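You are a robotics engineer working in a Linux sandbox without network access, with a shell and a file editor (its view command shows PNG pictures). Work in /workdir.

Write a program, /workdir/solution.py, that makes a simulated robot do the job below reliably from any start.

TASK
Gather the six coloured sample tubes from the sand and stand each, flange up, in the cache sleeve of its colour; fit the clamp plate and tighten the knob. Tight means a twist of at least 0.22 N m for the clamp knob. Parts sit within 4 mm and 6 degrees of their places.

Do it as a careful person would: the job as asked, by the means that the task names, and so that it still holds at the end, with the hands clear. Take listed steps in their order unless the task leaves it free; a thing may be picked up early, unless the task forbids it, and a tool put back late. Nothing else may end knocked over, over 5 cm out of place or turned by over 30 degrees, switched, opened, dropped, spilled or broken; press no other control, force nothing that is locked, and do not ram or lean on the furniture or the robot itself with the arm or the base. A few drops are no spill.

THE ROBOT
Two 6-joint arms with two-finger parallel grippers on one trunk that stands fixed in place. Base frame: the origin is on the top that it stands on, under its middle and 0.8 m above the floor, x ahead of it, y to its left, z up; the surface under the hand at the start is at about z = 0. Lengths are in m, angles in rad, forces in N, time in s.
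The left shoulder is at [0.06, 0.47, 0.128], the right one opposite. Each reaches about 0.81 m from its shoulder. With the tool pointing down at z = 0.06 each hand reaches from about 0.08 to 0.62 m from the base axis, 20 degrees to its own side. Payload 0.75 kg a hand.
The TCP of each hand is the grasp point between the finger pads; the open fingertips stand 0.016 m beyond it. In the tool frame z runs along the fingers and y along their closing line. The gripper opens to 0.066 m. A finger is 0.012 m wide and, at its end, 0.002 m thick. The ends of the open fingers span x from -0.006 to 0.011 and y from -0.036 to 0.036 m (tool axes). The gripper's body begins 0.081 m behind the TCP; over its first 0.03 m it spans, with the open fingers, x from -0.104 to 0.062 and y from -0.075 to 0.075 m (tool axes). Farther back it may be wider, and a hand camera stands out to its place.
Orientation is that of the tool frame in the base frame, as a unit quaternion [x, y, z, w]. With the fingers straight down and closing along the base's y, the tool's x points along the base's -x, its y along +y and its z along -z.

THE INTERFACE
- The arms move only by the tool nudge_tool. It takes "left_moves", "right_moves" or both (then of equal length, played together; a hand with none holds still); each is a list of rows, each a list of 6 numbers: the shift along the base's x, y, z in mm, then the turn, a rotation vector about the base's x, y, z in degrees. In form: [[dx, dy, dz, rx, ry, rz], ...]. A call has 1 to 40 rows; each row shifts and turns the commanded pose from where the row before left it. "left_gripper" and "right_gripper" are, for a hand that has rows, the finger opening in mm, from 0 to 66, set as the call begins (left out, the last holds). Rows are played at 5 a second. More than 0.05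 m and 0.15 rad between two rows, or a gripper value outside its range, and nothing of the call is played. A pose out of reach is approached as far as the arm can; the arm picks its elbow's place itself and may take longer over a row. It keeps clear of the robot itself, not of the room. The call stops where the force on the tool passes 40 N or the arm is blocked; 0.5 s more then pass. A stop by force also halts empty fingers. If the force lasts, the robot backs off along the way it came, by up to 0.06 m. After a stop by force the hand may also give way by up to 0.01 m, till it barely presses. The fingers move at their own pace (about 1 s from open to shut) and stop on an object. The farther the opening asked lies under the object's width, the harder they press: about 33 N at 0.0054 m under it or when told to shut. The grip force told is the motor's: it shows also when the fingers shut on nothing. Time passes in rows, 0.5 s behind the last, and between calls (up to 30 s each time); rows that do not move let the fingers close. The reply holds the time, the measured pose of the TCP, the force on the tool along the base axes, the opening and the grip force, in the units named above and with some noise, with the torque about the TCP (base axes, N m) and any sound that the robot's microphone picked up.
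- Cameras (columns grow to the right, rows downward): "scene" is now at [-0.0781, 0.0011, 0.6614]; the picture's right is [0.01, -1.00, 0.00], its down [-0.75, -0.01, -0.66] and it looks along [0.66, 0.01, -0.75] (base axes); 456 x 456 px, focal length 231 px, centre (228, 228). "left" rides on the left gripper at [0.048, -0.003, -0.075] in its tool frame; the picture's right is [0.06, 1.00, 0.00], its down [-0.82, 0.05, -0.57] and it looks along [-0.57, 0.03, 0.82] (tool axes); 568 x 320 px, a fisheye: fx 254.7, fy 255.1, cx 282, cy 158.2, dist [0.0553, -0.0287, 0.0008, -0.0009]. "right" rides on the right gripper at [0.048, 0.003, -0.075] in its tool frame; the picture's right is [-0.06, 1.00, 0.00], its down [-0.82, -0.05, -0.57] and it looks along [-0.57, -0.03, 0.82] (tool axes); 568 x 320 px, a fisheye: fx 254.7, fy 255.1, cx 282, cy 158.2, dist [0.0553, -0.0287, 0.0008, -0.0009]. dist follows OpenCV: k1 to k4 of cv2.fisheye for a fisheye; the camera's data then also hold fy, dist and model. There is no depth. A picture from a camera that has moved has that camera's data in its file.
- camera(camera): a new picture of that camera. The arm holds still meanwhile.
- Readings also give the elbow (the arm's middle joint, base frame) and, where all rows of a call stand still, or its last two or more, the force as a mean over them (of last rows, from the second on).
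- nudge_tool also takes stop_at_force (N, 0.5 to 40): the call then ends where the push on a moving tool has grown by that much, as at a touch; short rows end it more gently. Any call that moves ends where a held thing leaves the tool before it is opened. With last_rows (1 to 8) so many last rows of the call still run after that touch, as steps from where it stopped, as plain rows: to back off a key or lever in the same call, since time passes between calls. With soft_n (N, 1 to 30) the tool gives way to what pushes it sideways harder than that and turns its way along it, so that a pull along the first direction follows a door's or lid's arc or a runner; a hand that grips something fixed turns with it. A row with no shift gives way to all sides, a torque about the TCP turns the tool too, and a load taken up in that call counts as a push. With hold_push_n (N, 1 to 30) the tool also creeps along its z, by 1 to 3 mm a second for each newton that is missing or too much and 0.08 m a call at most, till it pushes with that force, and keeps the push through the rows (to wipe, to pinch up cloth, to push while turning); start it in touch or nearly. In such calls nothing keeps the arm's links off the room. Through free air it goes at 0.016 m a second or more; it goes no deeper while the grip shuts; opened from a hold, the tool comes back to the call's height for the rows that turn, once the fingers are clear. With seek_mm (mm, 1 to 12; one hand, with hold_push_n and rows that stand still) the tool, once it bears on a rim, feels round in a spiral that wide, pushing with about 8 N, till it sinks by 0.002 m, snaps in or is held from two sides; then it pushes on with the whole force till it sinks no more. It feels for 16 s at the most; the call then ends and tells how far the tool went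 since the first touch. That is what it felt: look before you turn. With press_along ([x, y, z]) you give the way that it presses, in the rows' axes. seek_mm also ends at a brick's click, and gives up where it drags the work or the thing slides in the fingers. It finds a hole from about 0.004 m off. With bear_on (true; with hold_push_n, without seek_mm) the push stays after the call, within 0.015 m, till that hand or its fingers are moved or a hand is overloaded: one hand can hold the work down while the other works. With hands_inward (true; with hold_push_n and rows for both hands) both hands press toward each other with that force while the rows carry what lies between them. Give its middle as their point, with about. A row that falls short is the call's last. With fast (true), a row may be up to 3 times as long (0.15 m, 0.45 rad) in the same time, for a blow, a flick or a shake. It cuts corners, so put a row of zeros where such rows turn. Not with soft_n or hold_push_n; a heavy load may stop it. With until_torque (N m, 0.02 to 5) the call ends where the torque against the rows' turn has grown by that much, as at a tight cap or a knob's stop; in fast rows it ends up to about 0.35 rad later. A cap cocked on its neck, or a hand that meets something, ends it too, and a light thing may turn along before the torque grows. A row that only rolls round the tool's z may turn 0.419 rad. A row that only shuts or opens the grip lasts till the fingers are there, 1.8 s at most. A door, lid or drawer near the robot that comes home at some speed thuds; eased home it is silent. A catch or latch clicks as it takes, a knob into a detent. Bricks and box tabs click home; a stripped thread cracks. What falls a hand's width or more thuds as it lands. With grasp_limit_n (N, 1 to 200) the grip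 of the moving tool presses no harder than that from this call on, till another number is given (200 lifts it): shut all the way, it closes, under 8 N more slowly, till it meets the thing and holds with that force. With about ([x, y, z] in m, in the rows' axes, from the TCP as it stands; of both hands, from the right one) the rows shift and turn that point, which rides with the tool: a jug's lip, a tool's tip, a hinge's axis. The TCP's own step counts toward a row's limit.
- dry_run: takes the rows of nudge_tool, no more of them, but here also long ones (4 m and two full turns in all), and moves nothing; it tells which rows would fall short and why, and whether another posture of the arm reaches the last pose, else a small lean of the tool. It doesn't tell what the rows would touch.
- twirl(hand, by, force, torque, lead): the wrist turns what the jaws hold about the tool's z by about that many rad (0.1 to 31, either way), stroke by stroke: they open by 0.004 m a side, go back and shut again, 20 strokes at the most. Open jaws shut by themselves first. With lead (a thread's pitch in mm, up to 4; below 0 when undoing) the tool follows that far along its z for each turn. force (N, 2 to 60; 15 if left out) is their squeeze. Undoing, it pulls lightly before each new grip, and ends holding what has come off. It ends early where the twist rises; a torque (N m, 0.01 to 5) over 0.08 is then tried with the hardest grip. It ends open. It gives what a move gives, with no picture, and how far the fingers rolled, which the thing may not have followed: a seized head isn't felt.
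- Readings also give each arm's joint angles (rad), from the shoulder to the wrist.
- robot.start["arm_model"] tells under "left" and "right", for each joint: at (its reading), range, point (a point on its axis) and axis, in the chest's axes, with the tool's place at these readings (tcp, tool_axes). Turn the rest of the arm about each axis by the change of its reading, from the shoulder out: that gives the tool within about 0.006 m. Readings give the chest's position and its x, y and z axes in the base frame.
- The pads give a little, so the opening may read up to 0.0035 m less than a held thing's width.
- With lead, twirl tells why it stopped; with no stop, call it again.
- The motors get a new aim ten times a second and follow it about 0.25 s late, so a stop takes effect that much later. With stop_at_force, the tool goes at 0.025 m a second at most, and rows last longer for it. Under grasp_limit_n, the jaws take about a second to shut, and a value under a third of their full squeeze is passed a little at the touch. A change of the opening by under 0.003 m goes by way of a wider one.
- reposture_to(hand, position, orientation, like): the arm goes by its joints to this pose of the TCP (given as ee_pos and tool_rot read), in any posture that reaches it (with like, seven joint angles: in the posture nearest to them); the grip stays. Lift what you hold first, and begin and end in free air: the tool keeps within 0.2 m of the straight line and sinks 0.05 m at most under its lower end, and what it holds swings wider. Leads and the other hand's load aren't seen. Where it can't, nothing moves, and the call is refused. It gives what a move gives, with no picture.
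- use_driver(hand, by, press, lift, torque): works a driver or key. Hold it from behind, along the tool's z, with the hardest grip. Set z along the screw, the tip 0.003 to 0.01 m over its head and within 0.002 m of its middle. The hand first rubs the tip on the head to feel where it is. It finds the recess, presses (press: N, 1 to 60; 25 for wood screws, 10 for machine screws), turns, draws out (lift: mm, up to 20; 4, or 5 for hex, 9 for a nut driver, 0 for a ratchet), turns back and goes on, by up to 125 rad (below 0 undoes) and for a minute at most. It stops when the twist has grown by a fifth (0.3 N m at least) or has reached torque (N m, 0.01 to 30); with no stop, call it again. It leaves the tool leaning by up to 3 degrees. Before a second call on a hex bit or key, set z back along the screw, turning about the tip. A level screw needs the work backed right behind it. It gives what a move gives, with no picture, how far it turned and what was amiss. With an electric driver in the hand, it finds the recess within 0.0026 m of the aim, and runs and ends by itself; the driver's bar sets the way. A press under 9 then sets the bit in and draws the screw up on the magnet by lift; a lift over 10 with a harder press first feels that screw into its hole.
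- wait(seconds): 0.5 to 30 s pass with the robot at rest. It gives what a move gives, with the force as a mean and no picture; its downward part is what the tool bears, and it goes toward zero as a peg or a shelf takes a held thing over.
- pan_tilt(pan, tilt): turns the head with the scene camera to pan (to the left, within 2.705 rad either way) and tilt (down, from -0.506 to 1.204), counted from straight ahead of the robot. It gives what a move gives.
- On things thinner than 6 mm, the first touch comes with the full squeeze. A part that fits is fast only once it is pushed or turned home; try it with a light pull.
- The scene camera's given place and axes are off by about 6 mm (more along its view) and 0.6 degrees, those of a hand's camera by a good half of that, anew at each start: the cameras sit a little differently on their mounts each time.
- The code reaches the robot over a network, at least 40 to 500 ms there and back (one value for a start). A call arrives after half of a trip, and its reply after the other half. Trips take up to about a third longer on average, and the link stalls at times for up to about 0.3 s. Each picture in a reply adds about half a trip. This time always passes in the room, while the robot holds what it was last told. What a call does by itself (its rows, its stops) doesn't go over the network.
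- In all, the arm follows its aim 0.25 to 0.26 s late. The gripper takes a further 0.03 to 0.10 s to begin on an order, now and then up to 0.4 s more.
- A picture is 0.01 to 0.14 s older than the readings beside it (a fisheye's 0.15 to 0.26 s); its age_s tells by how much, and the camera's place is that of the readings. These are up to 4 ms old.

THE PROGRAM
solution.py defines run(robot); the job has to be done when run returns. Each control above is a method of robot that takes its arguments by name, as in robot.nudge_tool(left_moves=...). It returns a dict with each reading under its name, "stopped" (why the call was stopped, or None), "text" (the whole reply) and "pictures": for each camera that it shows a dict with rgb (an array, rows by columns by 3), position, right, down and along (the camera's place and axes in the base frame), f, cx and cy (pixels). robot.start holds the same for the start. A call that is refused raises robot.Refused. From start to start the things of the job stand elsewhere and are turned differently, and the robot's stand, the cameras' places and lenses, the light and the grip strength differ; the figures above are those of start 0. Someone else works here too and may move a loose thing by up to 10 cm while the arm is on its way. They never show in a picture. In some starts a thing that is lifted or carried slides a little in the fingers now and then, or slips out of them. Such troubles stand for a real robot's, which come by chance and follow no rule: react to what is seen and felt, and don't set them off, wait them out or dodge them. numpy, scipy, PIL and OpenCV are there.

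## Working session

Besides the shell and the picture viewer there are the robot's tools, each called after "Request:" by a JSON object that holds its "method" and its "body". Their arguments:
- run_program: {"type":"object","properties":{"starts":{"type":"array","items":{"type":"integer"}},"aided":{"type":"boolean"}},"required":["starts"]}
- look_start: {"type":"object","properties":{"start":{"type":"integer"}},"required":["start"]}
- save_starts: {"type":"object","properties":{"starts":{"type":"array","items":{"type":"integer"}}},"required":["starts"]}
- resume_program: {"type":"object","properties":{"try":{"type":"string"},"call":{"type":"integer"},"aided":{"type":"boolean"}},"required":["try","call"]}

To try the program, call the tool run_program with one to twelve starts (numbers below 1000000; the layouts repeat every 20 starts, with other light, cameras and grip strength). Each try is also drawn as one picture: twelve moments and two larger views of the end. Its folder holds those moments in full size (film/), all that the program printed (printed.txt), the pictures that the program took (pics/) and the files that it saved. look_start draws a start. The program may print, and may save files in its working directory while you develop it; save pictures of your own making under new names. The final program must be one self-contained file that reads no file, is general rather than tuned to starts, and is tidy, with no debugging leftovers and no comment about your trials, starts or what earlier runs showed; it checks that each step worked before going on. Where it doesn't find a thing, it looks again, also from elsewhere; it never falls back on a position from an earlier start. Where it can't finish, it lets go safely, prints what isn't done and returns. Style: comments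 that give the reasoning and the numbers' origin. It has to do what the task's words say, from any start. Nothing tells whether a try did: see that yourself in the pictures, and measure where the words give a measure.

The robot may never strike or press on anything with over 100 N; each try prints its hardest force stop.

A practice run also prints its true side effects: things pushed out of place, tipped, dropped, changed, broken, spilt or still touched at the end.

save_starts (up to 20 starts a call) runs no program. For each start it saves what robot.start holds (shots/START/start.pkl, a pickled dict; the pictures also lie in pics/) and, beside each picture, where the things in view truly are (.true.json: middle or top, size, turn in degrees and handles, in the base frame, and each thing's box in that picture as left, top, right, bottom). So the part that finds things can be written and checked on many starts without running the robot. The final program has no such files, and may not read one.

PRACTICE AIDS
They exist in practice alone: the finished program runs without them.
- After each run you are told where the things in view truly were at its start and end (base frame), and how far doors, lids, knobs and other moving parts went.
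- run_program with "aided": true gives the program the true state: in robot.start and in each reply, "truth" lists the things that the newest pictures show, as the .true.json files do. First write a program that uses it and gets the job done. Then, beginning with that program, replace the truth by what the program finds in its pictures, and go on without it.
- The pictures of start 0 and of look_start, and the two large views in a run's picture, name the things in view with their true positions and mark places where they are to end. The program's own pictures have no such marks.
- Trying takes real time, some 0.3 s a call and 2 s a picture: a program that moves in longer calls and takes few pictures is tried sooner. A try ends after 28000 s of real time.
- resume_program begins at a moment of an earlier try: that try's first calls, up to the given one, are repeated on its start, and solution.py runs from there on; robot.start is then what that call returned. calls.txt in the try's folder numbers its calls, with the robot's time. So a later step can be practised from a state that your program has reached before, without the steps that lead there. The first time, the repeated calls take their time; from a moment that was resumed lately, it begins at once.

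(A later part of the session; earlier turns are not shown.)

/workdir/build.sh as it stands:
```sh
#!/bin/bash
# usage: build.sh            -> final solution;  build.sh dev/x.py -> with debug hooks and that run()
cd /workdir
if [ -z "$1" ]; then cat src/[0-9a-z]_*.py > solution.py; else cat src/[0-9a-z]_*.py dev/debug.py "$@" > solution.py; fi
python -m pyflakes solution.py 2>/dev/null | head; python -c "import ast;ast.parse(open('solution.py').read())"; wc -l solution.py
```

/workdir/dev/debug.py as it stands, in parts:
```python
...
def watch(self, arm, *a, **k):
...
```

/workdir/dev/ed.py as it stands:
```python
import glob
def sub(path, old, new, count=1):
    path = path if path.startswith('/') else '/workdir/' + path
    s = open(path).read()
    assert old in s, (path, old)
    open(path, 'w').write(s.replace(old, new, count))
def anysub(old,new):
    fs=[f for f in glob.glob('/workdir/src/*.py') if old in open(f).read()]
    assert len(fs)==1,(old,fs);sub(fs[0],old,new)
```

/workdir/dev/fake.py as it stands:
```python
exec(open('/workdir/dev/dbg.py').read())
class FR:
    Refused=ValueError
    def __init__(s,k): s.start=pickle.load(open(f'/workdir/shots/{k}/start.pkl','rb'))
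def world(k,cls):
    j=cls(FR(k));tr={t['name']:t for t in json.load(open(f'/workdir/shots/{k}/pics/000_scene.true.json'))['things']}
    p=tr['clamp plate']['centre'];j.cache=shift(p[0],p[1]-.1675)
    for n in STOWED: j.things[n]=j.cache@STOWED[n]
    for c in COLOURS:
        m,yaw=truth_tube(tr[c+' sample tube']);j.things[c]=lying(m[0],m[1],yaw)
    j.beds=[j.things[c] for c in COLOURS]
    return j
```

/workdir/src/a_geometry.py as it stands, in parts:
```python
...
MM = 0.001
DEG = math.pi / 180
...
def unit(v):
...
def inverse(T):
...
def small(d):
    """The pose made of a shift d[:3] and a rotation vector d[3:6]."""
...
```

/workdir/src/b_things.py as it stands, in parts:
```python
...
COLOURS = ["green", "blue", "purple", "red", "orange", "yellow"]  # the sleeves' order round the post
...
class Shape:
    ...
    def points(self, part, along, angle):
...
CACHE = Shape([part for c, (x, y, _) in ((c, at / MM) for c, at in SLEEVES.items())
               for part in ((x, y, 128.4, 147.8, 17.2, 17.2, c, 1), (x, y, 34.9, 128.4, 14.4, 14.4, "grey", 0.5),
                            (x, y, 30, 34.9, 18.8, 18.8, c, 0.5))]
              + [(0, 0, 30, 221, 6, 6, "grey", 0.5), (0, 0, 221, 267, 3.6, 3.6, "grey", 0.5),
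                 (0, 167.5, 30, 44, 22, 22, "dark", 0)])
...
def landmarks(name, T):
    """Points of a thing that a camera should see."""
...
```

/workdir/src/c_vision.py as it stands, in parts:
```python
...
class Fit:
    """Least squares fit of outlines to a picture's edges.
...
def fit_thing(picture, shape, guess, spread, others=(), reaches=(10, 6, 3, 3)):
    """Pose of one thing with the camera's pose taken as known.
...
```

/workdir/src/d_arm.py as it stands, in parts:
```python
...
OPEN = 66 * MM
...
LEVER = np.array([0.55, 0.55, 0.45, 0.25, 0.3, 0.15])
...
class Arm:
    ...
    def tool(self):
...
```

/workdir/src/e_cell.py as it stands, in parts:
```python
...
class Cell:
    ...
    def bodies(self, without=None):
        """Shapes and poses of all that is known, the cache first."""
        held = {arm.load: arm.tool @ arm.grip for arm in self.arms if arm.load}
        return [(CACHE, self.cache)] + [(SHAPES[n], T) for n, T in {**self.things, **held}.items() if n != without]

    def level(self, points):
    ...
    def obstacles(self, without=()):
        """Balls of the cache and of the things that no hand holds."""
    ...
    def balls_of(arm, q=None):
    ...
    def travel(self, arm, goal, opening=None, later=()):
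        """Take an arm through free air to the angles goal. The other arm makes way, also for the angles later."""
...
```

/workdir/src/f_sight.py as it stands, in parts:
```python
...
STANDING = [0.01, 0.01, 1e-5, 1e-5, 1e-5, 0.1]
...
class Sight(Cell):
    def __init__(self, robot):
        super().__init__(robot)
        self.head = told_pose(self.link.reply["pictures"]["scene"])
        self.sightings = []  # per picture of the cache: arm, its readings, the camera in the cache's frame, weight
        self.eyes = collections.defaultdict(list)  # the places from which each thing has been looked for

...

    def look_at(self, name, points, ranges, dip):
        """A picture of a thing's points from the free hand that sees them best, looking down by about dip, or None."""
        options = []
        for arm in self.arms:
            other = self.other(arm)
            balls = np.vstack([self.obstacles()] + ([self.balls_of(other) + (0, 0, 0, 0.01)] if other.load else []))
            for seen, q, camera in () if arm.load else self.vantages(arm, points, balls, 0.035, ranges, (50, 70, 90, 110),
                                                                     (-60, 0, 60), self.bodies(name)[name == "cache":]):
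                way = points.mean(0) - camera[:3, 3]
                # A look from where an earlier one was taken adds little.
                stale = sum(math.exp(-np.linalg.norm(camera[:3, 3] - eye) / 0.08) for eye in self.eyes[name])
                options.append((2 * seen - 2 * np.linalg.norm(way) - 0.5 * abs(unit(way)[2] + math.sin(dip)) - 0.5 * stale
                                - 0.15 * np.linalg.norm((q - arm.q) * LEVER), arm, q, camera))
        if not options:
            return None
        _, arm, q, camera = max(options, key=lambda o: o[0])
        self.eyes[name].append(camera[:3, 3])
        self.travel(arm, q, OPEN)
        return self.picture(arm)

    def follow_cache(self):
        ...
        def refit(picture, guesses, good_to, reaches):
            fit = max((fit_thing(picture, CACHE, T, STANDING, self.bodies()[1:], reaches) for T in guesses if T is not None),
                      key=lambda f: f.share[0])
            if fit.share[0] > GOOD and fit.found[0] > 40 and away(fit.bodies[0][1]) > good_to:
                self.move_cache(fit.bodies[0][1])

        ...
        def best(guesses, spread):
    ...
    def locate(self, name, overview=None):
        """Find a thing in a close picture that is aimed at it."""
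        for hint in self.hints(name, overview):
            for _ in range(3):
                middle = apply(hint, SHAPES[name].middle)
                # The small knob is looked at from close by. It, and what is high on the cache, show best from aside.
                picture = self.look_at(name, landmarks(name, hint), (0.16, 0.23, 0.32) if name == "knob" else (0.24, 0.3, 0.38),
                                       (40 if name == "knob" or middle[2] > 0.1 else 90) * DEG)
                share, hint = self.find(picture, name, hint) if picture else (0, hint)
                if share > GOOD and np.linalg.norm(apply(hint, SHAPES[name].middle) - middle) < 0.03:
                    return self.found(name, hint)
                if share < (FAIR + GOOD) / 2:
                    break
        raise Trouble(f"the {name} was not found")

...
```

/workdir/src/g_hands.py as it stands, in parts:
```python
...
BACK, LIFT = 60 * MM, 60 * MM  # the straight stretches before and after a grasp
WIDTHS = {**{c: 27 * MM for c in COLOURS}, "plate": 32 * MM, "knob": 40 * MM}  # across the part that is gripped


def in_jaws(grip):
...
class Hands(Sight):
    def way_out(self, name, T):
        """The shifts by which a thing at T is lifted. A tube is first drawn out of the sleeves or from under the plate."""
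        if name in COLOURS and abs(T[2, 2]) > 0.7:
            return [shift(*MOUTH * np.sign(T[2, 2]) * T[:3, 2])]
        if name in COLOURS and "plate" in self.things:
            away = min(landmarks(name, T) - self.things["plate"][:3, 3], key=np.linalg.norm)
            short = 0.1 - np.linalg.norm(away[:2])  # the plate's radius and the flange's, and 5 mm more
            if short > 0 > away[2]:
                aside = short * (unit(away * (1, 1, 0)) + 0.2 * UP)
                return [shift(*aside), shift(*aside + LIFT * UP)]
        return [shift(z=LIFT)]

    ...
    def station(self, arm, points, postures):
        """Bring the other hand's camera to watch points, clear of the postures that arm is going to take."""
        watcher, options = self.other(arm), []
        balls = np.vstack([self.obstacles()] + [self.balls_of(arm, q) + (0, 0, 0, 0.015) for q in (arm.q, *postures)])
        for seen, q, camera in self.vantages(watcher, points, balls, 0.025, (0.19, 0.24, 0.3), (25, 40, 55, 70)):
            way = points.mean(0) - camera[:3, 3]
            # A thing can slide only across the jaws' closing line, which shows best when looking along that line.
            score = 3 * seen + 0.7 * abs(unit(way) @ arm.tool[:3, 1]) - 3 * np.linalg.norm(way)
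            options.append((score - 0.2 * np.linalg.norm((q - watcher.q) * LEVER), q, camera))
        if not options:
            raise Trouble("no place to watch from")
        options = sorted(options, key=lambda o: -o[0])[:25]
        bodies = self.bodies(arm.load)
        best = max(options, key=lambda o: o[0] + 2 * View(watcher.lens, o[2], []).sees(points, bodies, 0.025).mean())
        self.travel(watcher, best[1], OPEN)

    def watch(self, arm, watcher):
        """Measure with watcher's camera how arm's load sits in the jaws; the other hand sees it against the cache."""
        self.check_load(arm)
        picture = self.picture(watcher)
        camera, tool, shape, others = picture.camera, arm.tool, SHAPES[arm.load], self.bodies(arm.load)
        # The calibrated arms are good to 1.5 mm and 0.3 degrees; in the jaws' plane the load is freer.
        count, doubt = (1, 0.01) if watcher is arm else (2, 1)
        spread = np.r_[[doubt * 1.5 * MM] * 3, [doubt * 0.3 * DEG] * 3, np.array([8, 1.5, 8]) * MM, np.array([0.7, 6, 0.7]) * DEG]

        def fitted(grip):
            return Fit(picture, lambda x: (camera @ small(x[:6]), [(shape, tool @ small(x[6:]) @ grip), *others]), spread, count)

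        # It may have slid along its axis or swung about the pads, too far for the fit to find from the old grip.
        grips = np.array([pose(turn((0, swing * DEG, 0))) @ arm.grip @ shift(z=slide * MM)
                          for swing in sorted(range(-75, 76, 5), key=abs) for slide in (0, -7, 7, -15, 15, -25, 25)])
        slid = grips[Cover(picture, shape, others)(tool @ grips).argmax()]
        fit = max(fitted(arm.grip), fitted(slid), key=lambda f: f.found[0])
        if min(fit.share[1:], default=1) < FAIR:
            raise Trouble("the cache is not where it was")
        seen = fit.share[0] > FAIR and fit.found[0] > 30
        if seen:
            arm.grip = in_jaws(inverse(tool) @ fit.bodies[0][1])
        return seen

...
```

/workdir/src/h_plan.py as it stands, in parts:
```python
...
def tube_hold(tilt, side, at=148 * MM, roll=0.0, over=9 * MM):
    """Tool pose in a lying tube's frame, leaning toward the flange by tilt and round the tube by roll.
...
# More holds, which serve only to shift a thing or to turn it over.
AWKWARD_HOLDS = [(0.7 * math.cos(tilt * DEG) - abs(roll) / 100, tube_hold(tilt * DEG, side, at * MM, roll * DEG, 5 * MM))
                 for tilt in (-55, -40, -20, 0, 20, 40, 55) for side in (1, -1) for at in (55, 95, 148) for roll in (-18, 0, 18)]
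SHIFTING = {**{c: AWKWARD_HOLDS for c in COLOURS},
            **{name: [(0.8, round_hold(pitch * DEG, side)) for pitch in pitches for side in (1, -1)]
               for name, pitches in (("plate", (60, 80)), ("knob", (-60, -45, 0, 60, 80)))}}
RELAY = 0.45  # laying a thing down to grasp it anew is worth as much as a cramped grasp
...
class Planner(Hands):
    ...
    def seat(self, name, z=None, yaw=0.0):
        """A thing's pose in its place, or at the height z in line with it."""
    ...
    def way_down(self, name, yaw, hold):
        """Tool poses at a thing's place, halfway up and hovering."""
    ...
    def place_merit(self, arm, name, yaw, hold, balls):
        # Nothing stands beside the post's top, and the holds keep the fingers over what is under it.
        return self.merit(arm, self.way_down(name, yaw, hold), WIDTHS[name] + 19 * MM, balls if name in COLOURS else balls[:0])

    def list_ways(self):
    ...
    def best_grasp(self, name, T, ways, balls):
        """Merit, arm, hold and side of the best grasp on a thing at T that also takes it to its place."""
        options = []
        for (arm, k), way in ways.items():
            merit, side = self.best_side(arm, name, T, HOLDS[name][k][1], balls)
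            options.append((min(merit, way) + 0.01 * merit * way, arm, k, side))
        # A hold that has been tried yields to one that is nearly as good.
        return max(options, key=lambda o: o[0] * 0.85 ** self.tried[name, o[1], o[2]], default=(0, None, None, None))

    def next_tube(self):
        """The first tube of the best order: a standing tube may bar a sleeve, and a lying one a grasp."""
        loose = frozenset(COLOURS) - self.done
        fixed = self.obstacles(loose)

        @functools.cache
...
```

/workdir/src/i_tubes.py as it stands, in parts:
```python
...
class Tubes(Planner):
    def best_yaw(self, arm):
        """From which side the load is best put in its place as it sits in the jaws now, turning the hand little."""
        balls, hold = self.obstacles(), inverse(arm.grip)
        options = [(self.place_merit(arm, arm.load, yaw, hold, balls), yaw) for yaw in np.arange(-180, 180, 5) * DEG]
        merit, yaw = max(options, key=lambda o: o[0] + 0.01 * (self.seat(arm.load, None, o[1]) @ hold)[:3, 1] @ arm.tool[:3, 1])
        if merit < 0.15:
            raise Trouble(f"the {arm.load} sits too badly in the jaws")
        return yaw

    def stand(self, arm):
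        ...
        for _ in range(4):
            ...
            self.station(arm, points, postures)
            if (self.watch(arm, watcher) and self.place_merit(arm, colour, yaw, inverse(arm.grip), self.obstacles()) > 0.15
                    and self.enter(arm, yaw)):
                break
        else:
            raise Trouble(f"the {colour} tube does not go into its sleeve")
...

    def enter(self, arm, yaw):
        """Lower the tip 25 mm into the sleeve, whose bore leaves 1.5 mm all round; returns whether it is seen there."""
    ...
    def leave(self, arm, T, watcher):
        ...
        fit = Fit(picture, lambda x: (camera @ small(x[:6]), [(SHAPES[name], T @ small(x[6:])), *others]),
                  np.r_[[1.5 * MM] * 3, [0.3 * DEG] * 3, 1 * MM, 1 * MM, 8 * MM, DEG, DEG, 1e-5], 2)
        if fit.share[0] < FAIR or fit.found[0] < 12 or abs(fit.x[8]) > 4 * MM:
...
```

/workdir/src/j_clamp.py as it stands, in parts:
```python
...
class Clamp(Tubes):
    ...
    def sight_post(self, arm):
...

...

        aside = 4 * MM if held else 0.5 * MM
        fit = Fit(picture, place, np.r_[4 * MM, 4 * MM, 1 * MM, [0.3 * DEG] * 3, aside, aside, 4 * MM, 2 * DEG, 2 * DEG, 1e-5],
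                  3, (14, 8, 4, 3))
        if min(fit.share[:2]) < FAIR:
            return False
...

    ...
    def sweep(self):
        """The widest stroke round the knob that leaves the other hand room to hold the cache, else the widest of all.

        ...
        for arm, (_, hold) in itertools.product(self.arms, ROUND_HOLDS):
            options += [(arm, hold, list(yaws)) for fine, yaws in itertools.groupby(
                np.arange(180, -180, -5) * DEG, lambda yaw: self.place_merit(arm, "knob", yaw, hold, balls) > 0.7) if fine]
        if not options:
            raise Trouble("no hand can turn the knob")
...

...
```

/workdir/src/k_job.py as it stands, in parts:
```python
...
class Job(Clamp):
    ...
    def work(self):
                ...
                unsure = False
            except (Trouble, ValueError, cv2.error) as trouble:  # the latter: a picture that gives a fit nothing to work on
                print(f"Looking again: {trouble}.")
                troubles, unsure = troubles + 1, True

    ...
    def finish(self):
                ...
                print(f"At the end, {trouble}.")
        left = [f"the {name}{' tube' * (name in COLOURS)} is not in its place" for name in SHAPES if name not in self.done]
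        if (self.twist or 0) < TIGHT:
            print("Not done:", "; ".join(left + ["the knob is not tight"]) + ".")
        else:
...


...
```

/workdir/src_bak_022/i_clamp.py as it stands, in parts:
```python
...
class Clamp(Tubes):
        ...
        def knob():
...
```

```bash
cd /workdir/dev && python - <<'EOF'
from ed import *
anysub("""        options = []
        for arm in self.arms:
            other = self.other(arm)
            balls = np.vstack([self.obstacles()] + ([self.balls_of(other) + (0, 0, 0, 0.01)] if other.load else []))
            for seen, q, camera in () if arm.load else self.vantages(arm, points, balls, 0.035, ranges, (50, 70, 90, 110),
                                                                     (-60, 0, 60), self.bodies(name)[name == "cache":]):
                way = points.mean(0) - camera[:3, 3]
                # A look from where an earlier one was taken adds little.
                stale = sum(math.exp(-np.linalg.norm(camera[:3, 3] - eye) / 0.08) for eye in self.eyes[name])
                options.append((2 * seen - 2 * np.linalg.norm(way) - 0.5 * abs(unit(way)[2] + math.sin(dip)) - 0.5 * stale
                                - 0.15 * np.linalg.norm((q - arm.q) * LEVER), arm, q, camera))
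""","""        options, bodies = [], self.bodies(name)
        for arm in (arm for arm in self.arms if not arm.load):
            other = self.other(arm)
            balls = np.vstack([self.obstacles()] + ([self.balls_of(other) + (0, 0, 0, 0.01)] if other.load else []))
            vantages = self.vantages(arm, points, balls, 0.035, ranges, (50, 70, 90, 110), (-60, 0, 60), bodies)
            for seen, q, camera in vantages:
                way = points.mean(0) - camera[:3, 3]
                score = 2 * seen - 2 * np.linalg.norm(way) - 0.5 * abs(unit(way)[2] + math.sin(dip))
                # A look from where an earlier one was taken adds little.
                stale = sum(math.exp(-np.linalg.norm(camera[:3, 3] - eye) / 0.08) for eye in self.eyes[name])
                options.append((score - 0.5 * stale - 0.15 * np.linalg.norm((q - arm.q) * LEVER), arm, q, camera))
""")
anysub("""        return [(CACHE, self.cache)] + [(SHAPES[n], T) for n, T in {**self.things, **held}.items() if n != without]
""","""        known = {"cache": self.cache, **self.things, **held}
        return [(SHAPES.get(name, CACHE), T) for name, T in known.items() if name != without]
""")
anysub("""            fit = max((fit_thing(picture, CACHE, T, STANDING, self.bodies()[1:], reaches) for T in guesses if T is not None),
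                      key=lambda f: f.share[0])
""","""            fit = max((fit_thing(picture, CACHE, T, STANDING, self.bodies("cache"), reaches)
                       for T in guesses if T is not None), key=lambda f: f.share[0])
""")
anysub("""                picture = self.look_at(name, landmarks(name, hint), (0.16, 0.23, 0.32) if name == "knob" else (0.24, 0.3, 0.38),
                                       (40 if name == "knob" or middle[2] > 0.1 else 90) * DEG)
""","""                ranges = (0.16, 0.23, 0.32) if name == "knob" else (0.24, 0.3, 0.38)
                dip = 40 * DEG if name == "knob" or middle[2] > 0.1 else 90 * DEG
                picture = self.look_at(name, landmarks(name, hint), ranges, dip)
""")
anysub('''"""The shifts by which a thing at T is lifted. A tube is first drawn out of the sleeves or from under the plate."""''','''"""The shifts that lift a thing at T. A tube is first drawn out of the sleeves or from under the plate."""''')
anysub("""        spread = np.r_[[doubt * 1.5 * MM] * 3, [doubt * 0.3 * DEG] * 3, np.array([8, 1.5, 8]) * MM, np.array([0.7, 6, 0.7]) * DEG]

        def fitted(grip):
            return Fit(picture, lambda x: (camera @ small(x[:6]), [(shape, tool @ small(x[6:]) @ grip), *others]), spread, count)
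""","""        spread = np.r_[doubt * HAND_SPREAD, np.array([8, 1.5, 8]) * MM, np.array([0.7, 6, 0.7]) * DEG]

        def fitted(grip):
            return Fit(picture, lambda x: (camera @ small(x[:6]), [(shape, tool @ small(x[6:]) @ grip), *others]),
                       spread, count)
""")
anysub("""        # The calibrated arms are good to 1.5 mm and 0.3 degrees; in the jaws' plane the load is freer.
""","""        # The load is freest in the jaws' plane. Against its own camera the hand's pose is not in doubt.
""")
anysub("""WIDTHS = {**{c: 27 * MM for c in COLOURS}, "plate": 32 * MM, "knob": 40 * MM}  # across the part that is gripped
""","""WIDTHS = {**{c: 27 * MM for c in COLOURS}, "plate": 32 * MM, "knob": 40 * MM}  # across the part that is gripped
HAND_SPREAD = np.repeat([1.5 * MM, 0.3 * DEG], 3)  # what the calibration leaves of a hand's error
""")
anysub("np.r_[[1.5 * MM] * 3, [0.3 * DEG] * 3, 1 * MM, 1 * MM, 8 * MM, DEG, DEG, 1e-5], 2)","np.r_[HAND_SPREAD, 1 * MM, 1 * MM, 8 * MM, DEG, DEG, 1e-5], 2)")
anysub("""AWKWARD_HOLDS = [(0.7 * math.cos(tilt * DEG) - abs(roll) / 100, tube_hold(tilt * DEG, side, at * MM, roll * DEG, 5 * MM))
                 for tilt in (-55, -40, -20, 0, 20, 40, 55) for side in (1, -1) for at in (55, 95, 148) for roll in (-18, 0, 18)]
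""","""AWKWARD_HOLDS = [(0.7 * math.cos(tilt * DEG) - abs(roll) / 100,
                  tube_hold(tilt * DEG, side, at * MM, roll * DEG, 5 * MM))
                 for tilt in (-55, -40, -20, 0, 20, 40, 55) for side in (1, -1)
                 for at in (55, 95, 148) for roll in (-18, 0, 18)]
""")
anysub("""        return self.merit(arm, self.way_down(name, yaw, hold), WIDTHS[name] + 19 * MM, balls if name in COLOURS else balls[:0])
""","""        balls = balls if name in COLOURS else balls[:0]
        return self.merit(arm, self.way_down(name, yaw, hold), WIDTHS[name] + 19 * MM, balls)
""")
anysub("""        options = [(self.place_merit(arm, arm.load, yaw, hold, balls), yaw) for yaw in np.arange(-180, 180, 5) * DEG]
        merit, yaw = max(options, key=lambda o: o[0] + 0.01 * (self.seat(arm.load, None, o[1]) @ hold)[:3, 1] @ arm.tool[:3, 1])
""","""        options = [(self.place_merit(arm, arm.load, yaw, hold, balls),
                    (self.seat(arm.load, None, yaw) @ hold)[:3, 1] @ arm.tool[:3, 1], yaw)
                   for yaw in np.arange(-180, 180, 5) * DEG]
        merit, _, yaw = max(options, key=lambda o: o[0] + 0.01 * o[1])
""")
anysub("""            if (self.watch(arm, watcher) and self.place_merit(arm, colour, yaw, inverse(arm.grip), self.obstacles()) > 0.15
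                    and self.enter(arm, yaw)):
""","""            if (self.watch(arm, watcher)
                    and self.place_merit(arm, colour, yaw, inverse(arm.grip), self.obstacles()) > 0.15
                    and self.enter(arm, yaw)):
""")
anysub("""        fit = Fit(picture, place, np.r_[4 * MM, 4 * MM, 1 * MM, [0.3 * DEG] * 3, aside, aside, 4 * MM, 2 * DEG, 2 * DEG, 1e-5],
                  3, (14, 8, 4, 3))
""","""        spread = np.r_[4 * MM, 4 * MM, 1 * MM, [0.3 * DEG] * 3, aside, aside, 4 * MM, 2 * DEG, 2 * DEG, 1e-5]
        fit = Fit(picture, place, spread, 3, (14, 8, 4, 3))
""")
anysub("""            options += [(arm, hold, list(yaws)) for fine, yaws in itertools.groupby(
                np.arange(180, -180, -5) * DEG, lambda yaw: self.place_merit(arm, "knob", yaw, hold, balls) > 0.7) if fine]
""","""            runs = itertools.groupby(np.arange(180, -180, -5) * DEG,
                                     lambda yaw: self.place_merit(arm, "knob", yaw, hold, balls) > 0.7)
            options += [(arm, hold, list(yaws)) for in_reach, yaws in runs if in_reach]
""")
anysub("""            except (Trouble, ValueError, cv2.error) as trouble:  # the latter: a picture that gives a fit nothing to work on
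""","""            except (Trouble, ValueError, cv2.error) as trouble:  # the latter two: a fit with nothing to work on
""")
anysub("""        left = [f"the {name}{' tube' * (name in COLOURS)} is not in its place" for name in SHAPES if name not in self.done]
""","""        left = [f"the {name}{' tube' * (name in COLOURS)} is not in its place"
                for name in SHAPES if name not in self.done]
""")
p='/workdir/src/a_geometry.py'
s=open(p).read()
open(p,'w').write('''"""Stand six sample tubes in the sleeves of their colours, fit the clamp plate and tighten the knob.

The readings of the arms are off by millimetres and degrees, while a sleeve leaves 1.5 mm all round. So each hand's
camera first looks at the cache from six sides, which gives the joints' zero errors and the camera's mount. All things
are then measured by fitting their outlines to the hand cameras' pictures, and moves are planned round them.

A tube is lowered into its sleeve while the other hand's camera watches it; plate and knob go onto the stud under the
holding hand's own camera. The knob is screwed down from the side in strokes, while the other hand holds the cache.
Each step is checked by a picture or by the jaws' opening. One that fails raises Trouble, upon which the hands are
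emptied, what is missing is looked for, and the job goes on from there.

Lengths are in m and angles in rad, unless a table says otherwise.
"""
'''+s)
EOF
cd /workdir; awk 'length>120{print FILENAME":"FNR": "$0}' src/*.py; ./build.sh; cd dev; cat t2.py | head -30; grep -n "bodies(" ../src/*.py
```

```text
2098 solution.py
exec(open('fake.py').read())
def az(T): return round(math.atan2(T[1,2],T[0,2])/DEG)
def hook(j):
    def take(arm,name,hold):
        T=j.things[name]@hold
        print('  take',name,arm.hand,'az',az(T),'dip',round(-math.asin(T[2,2])/DEG),np.round(j.grasp_merit(arm,name,j.things[name],hold,j.around(name)),2),end=' ')
        j.things.pop(name);arm.load,arm.grip=name,in_jaws(inverse(hold))
    def lay(arm,spot):
        print('lay',apply(spot,SHAPES[arm.load].middle),'lean',round(lean(spot)/DEG),az(spot),end=' ');j.things[arm.load]=spot;arm.load=None
    j.take,j.lay=take,lay
def do(j,name):
    t0=time.time();arm=j.fetch(name)
    if arm:
        yaw=j.best_yaw(arm);print('yaw',round(yaw/DEG),round(j.place_merit(arm,name,yaw,inverse(arm.grip),j.obstacles()),2),end=' ');arm.load=None;j.things[name]=j.seat(name);j.done.add(name)
    print('t',round(time.time()-t0,1))
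if __name__=='__main__' and len(sys.argv)<2:
  for k in (0,1,2):
    j=world(k,Job);t0=time.time();j.list_ways();print('layout',k,{c:len(w) for c,w in j.ways.items()},time.time()-t0);hook(j)
    while len(j.done)<6: do(j,j.next_tube())
    do(j,'plate');do(j,'knob');a,h,y=j.sweep();print(a.hand,round(-math.asin(h[2,2])/DEG),y[0]/DEG,y[-1]/DEG)
../src/e_cell.py:30:    def bodies(self, without=None):
../src/f_sight.py:86:        bodies, camera, fits = self.bodies(), picture.camera, []
../src/f_sight.py:117:        options, bodies = [], self.bodies(name)
../src/f_sight.py:138:            fit = max((fit_thing(picture, CACHE, T, STANDING, self.bodies("cache"), reaches)
../src/f_sight.py:160:        others = self.bodies(name)
../src/f_sight.py:172:        others, shape = self.bodies(name), KNOB_FACES if name == "knob" else SHAPES[name]
../src/g_hands.py:116:        bodies = self.bodies(arm.load)
../src/g_hands.py:124:        camera, tool, shape, others = picture.camera, arm.tool, SHAPES[arm.load], self.bodies(arm.load)
../src/i_tubes.py:65:        camera, others = picture.camera, self.bodies(name)
```

```bash
cd /workdir; cat dev/ev.sh dev/s.sh; grep -n -B14 -A3 "TROUBLE" runs/024_start21/dbg.txt | grep -v " follow " | cut -c1-260 | head -60; grep -n "watch\|in_line\|>> stand" runs/024_start21/dbg.txt | grep -i "purple\|stand" | cut -c1-300
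```

```text
# events: injections, troubles, the last find before each fetch
awk '/INJECT|TROUBLE|>> lay|leave/{print} /\] find/{last=$0; n++} />> fetch/{if (n>2 || lost) print "   ", n, last; n=0; lost=0} />> locate/{lost=1}' /workdir/runs/$1/dbg.txt | sed 's/ cpu[0-9]*//; s/  */ /g; s/truth off/t/; s/\[ /[/g; s/\. / /g; s/\.\]/]/g; s/TROUBLE/!/; s/ [0-9]* \[(.*//; s/ [0-9]*s\]/]/; s/ True.*//; s/: the thing left the tool//' | cut -c1-${2:-120} | awk '{k=$0; sub(/^ *[0-9]* *\[[0-9]*\] (find [0-9]*)?/,"",k); print}' 
sed 's/grip change/gc/; s/origin in cache/o/; s/truth off/t/; s/ cpu[0-9]*//; s/  */ /g; s/ d \[[^]]*\] e \[[^]]*\]//; s/ sag .*//' /workdir/runs/$1*/dbg.txt | cut -c1-${2:-200}
198-[152 604s cpu280] in_line purple [  1.6 146.5] 
199-[152 604s cpu280] in_line purple [  1.6 146.5] 
202-[154 611s cpu281] >> station ['left']
204-[156 614s cpu283] watch right purple [([0.77, 0.74], [141.0, 288.0]), ([0.77, 0.74], [141.0, 288.0])] grip change [ 1.3 -0.4  0.2] [-0.   0.2  0.4] origin in cache [-29.5  55.5 171.3] lean 0.7 truth off [-6.5  5.   0.1] tilt 177 yaw 56.0
208-[160 624s cpu286] watch right purple [([0.76, 0.73], [125.0, 277.0]), ([0.76, 0.73], [126.0, 277.0])] grip change [ 0.2 -0.1  0.4] [ 0.1 -2.4  0.3] origin in cache [-30.3  51.1 146.6] lean 1.1 truth off [-6.2  4.5 -0.7] tilt 176 yaw 56.0
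209-[160 624s cpu286] in_line purple [  0.9 146.6] 
210-[160 624s cpu286] in_line purple [  0.9 146.6] 
212:[161 629s cpu286] TROUBLE the purple tube does not go into its sleeve
213-[161 629s cpu286] checkpoint 161 take_stock done 3
214-[161 629s cpu286] in_line purple [  1.2 170. ] 
78:[58 264s cpu148] >> stand ['right']
110:[84 364s cpu188] >> stand ['right']
135:[102 431s cpu214] >> stand ['left']
165:[127 518s cpu247] watch left purple [([0.61], [197.0]), ([0.61], [197.0])] grip change [ 2.   0.3 -1.5] [-0.   0.8  0.1] origin in cache [ 80.8 344.5  66.6] lean 85.6 truth off [-6.8 -0.5  3.5] tilt 93 yaw -67.0
166:[127 518s cpu247] >> stand ['left']
170:[131 554s cpu267] watch right purple [([0.77, 0.73], [144.0, 282.0]), ([0.77, 0.73], [144.0, 282.0])] grip change [-0.5 -1.6  1.7] [ 0.  -2.   0.8] origin in cache [-30.9  57.7 168.1] lean 2.5 truth off [-5.9  3.8 -0.3] tilt 179 yaw 43.0
175:[136 565s cpu269] watch right purple [([0.77, 0.73], [134.0, 284.0]), ([0.77, 0.73], [134.0, 284.0])] grip change [-0.9  0.  -0.3] [ 0.1 -2.9  0.3] origin in cache [-30.9  51.7 146.5] lean 0.6 truth off [-6.5  4.2 -0.7] tilt 177 yaw 42.0
176:[136 565s cpu269] in_line purple [  0.9 146.5] 
177:[136 565s cpu269] in_line purple [  0.9 146.5] 
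182:[140 574s cpu272] watch right purple [([0.77, 0.73], [148.0, 280.0]), ([0.77, 0.73], [148.0, 280.0])] grip change [ 0.2 -0.1  0.1] [ 0.  -0.1  0.4] origin in cache [-30.2  54.7 170.4] lean 0.5 truth off [-6.3  5.4 -0.8] tilt 178 yaw 43.0
186:[144 584s cpu274] watch right purple [([0.77, 0.74], [134.0, 280.0]), ([0.77, 0.74], [134.0, 280.0])] grip change [-0.1 -0.1  0.1] [ 0.1 -2.7  0.2] origin in cache [-29.8  50.6 146.7] lean 0.6 truth off [-6.1  4.7 -0.6] tilt 177 yaw 42.0
187:[144 584s cpu274] in_line purple [  1.4 146.7] 
188:[144 584s cpu274] in_line purple [  1.4 146.7] 
193:[148 594s cpu278] watch right purple [([0.77, 0.72], [146.0, 286.0]), ([0.77, 0.72], [146.0, 286.0])] grip change [1.  0.2 0.4] [-0.   0.4  0.2] origin in cache [-29.1  53.3 172. ] lean 0.6 truth off [-6.2  4.  -0.2] tilt 177 yaw 52.0
197:[152 604s cpu280] watch right purple [([0.77, 0.72], [132.0, 277.0]), ([0.77, 0.72], [133.0, 277.0])] grip change [-0.4 -0.2  0.3] [ 0.1 -2.   0.2] origin in cache [-29.   50.8 146.5] lean 1.3 truth off [-5.7  4.1 -0.8] tilt 176 yaw 52.0
198:[152 604s cpu280] in_line purple [  1.6 146.5] 
199:[152 604s cpu280] in_line purple [  1.6 146.5] 
204:[156 614s cpu283] watch right purple [([0.77, 0.74], [141.0, 288.0]), ([0.77, 0.74], [141.0, 288.0])] grip change [ 1.3 -0.4  0.2] [-0.   0.2  0.4] origin in cache [-29.5  55.5 171.3] lean 0.7 truth off [-6.5  5.   0.1] tilt 177 yaw 56.0
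208:[160 624s cpu286] watch right purple [([0.76, 0.73], [125.0, 277.0]), ([0.76, 0.73], [126.0, 277.0])] grip change [ 0.2 -0.1  0.4] [ 0.1 -2.4  0.3] origin in cache [-30.3  51.1 146.6] lean 1.1 truth off [-6.2  4.5 -0.7] tilt 176 yaw 56.0
209:[160 624s cpu286] in_line purple [  0.9 146.6] 
210:[160 624s cpu286] in_line purple [  0.9 146.6] 
214:[161 629s cpu286] in_line purple [  1.2 170. ] 
218:[165 639s cpu289] in_line purple [  0.8 171.7] 
219:[166 639s cpu290] watch left purple [([0.54], [179.0]), ([0.54], [178.0])] grip change [ 0.3  2.3 -2.8] [-0.1  3.7 -2.1] origin in cache [-27.5  43.3 172.6] lean 5.0 truth off [-7.5  1.2  1. ] tilt 176 yaw 56.0
222:[168 661s cpu304] watch left purple [([0.55], [189.0]), ([0.55], [189.0])] grip change [-1.5  0.1  3.5] [ 0.  -1.5 -0.2] origin in cache [-97.  267.1  72.2] lean 88.7 truth off [-7.8  0.3  0.5] tilt 91 yaw 114.0
242:[184 699s cpu309] watch left purple [([0.57], [171.0]), ([0.14], [25.0])] grip change [0.  0.3 0.6] [ 0.  -0.5  0. ] origin in cache [-94.2 266.6  63.5] lean 85.8 truth off [-8.3  0.8  0.9] tilt 93 yaw 114.0
243:[184 699s cpu309] >> stand ['left']
247:[187 723s cpu323] watch right purple [([0.73, 0.78], [165.0, 285.0]), ([0.73, 0.78], [164.0, 286.0])] grip change [-1.6  0.9  0.5] [-0.   2.   0.5] origin in cache [-27.4  57.3 175.2] lean 2.4 truth off [-3.4  1.9 -0.1] tilt 179 yaw 2.0
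255:[195 740s cpu325] watch right purple [([0.74, 0.77], [138.0, 272.0]), ([0.74, 0.77], [139.0, 272.0])] grip change [-0.1 -0.3  0.5] [-0.   1.4  0.6] origin in cache [-26.3  54.5 127. ] lean 1.4 truth off [-3.5  2.4 -1.2] tilt 180 yaw 2.0
256:[195 740s cpu325] in_line purple [  4.5 127. ] 
297:[226 840s cpu363] >> stand ['right']
348:[266 980s cpu409] >> stand ['left']
```

```bash
cd /workdir/dev && python - <<'EOF'
from ed import *
anysub("""                score = 2 * seen - 2 * np.linalg.norm(way) - 0.5 * abs(unit(way)[2] + math.sin(dip))
                # A look from where an earlier one was taken adds little.
                stale = sum(math.exp(-np.linalg.norm(camera[:3, 3] - eye) / 0.08) for eye in self.eyes[name])
                options.append((score - 0.5 * stale - 0.15 * np.linalg.norm((q - arm.q) * LEVER), arm, q, camera))
""","""                score = 2 * seen - 2 * np.linalg.norm(way) - 0.5 * abs(unit(way)[2] + math.sin(dip))
                score -= 0.5 * self.staleness(name, camera) + 0.15 * np.linalg.norm((q - arm.q) * LEVER)
                options.append((score, arm, q, camera))
""")
anysub("""    def look_at(self, name, points, ranges, dip):
""","""    def staleness(self, name, camera):
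        \"\"\"About how many looks at a thing were taken from near this place; one more from there adds little.\"\"\"
        return sum(math.exp(-np.linalg.norm(camera[:3, 3] - eye) / 0.08) for eye in self.eyes[name])

    def look_at(self, name, points, ranges, dip):
""")
anysub("""            options.append((score - 0.2 * np.linalg.norm((q - watcher.q) * LEVER), q, camera))
""","""            # A picture tells depth worst, so after a miss another line of sight is sought.
            score -= 0.5 * self.staleness(purpose, camera) + 0.2 * np.linalg.norm((q - watcher.q) * LEVER)
            options.append((score, q, camera))
""")
anysub("""        watcher, options = self.other(arm), []
        balls = np.vstack([self.obstacles()] + [self.balls_of(arm, q)""","""        watcher, options, purpose = self.other(arm), [], f"held {arm.load}"
        balls = np.vstack([self.obstacles()] + [self.balls_of(arm, q)""")
anysub("""        self.travel(watcher, best[1], OPEN)
""","""        self.eyes[purpose].append(best[2][:3, 3])
        self.travel(watcher, best[1], OPEN)
""")
anysub("# the places from which each thing has been looked for","# the places from which each thing has been looked at")
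sub('dev/t2.py',"a,h,y=j.sweep();print(","t0=time.time();a,h,y,b=j.sweep();print(time.time()-t0,b is not None,")
EOF
python t2.py | grep -v take; cd ..; ./build.sh dev/x0.py
```

```text
layout 0 {'green': 32, 'blue': 66, 'purple': 128, 'red': 166, 'orange': 121, 'yellow': 66, 'plate': 52, 'knob': 52} 16.82866358757019
1.2726597785949707 True right 35 90.0 14.999999999999998
layout 1 {'green': 49, 'blue': 70, 'purple': 140, 'red': 169, 'orange': 139, 'yellow': 77, 'plate': 93, 'knob': 93} 20.022386074066162
1.4472737312316895 True right 35 115.0 -10.0
layout 2 {'green': 33, 'blue': 64, 'purple': 121, 'red': 169, 'orange': 126, 'yellow': 65, 'plate': 54, 'knob': 54} 14.274725914001465
0.8264095783233643 True right 35 100.0 -5.0
2261 solution.py
```

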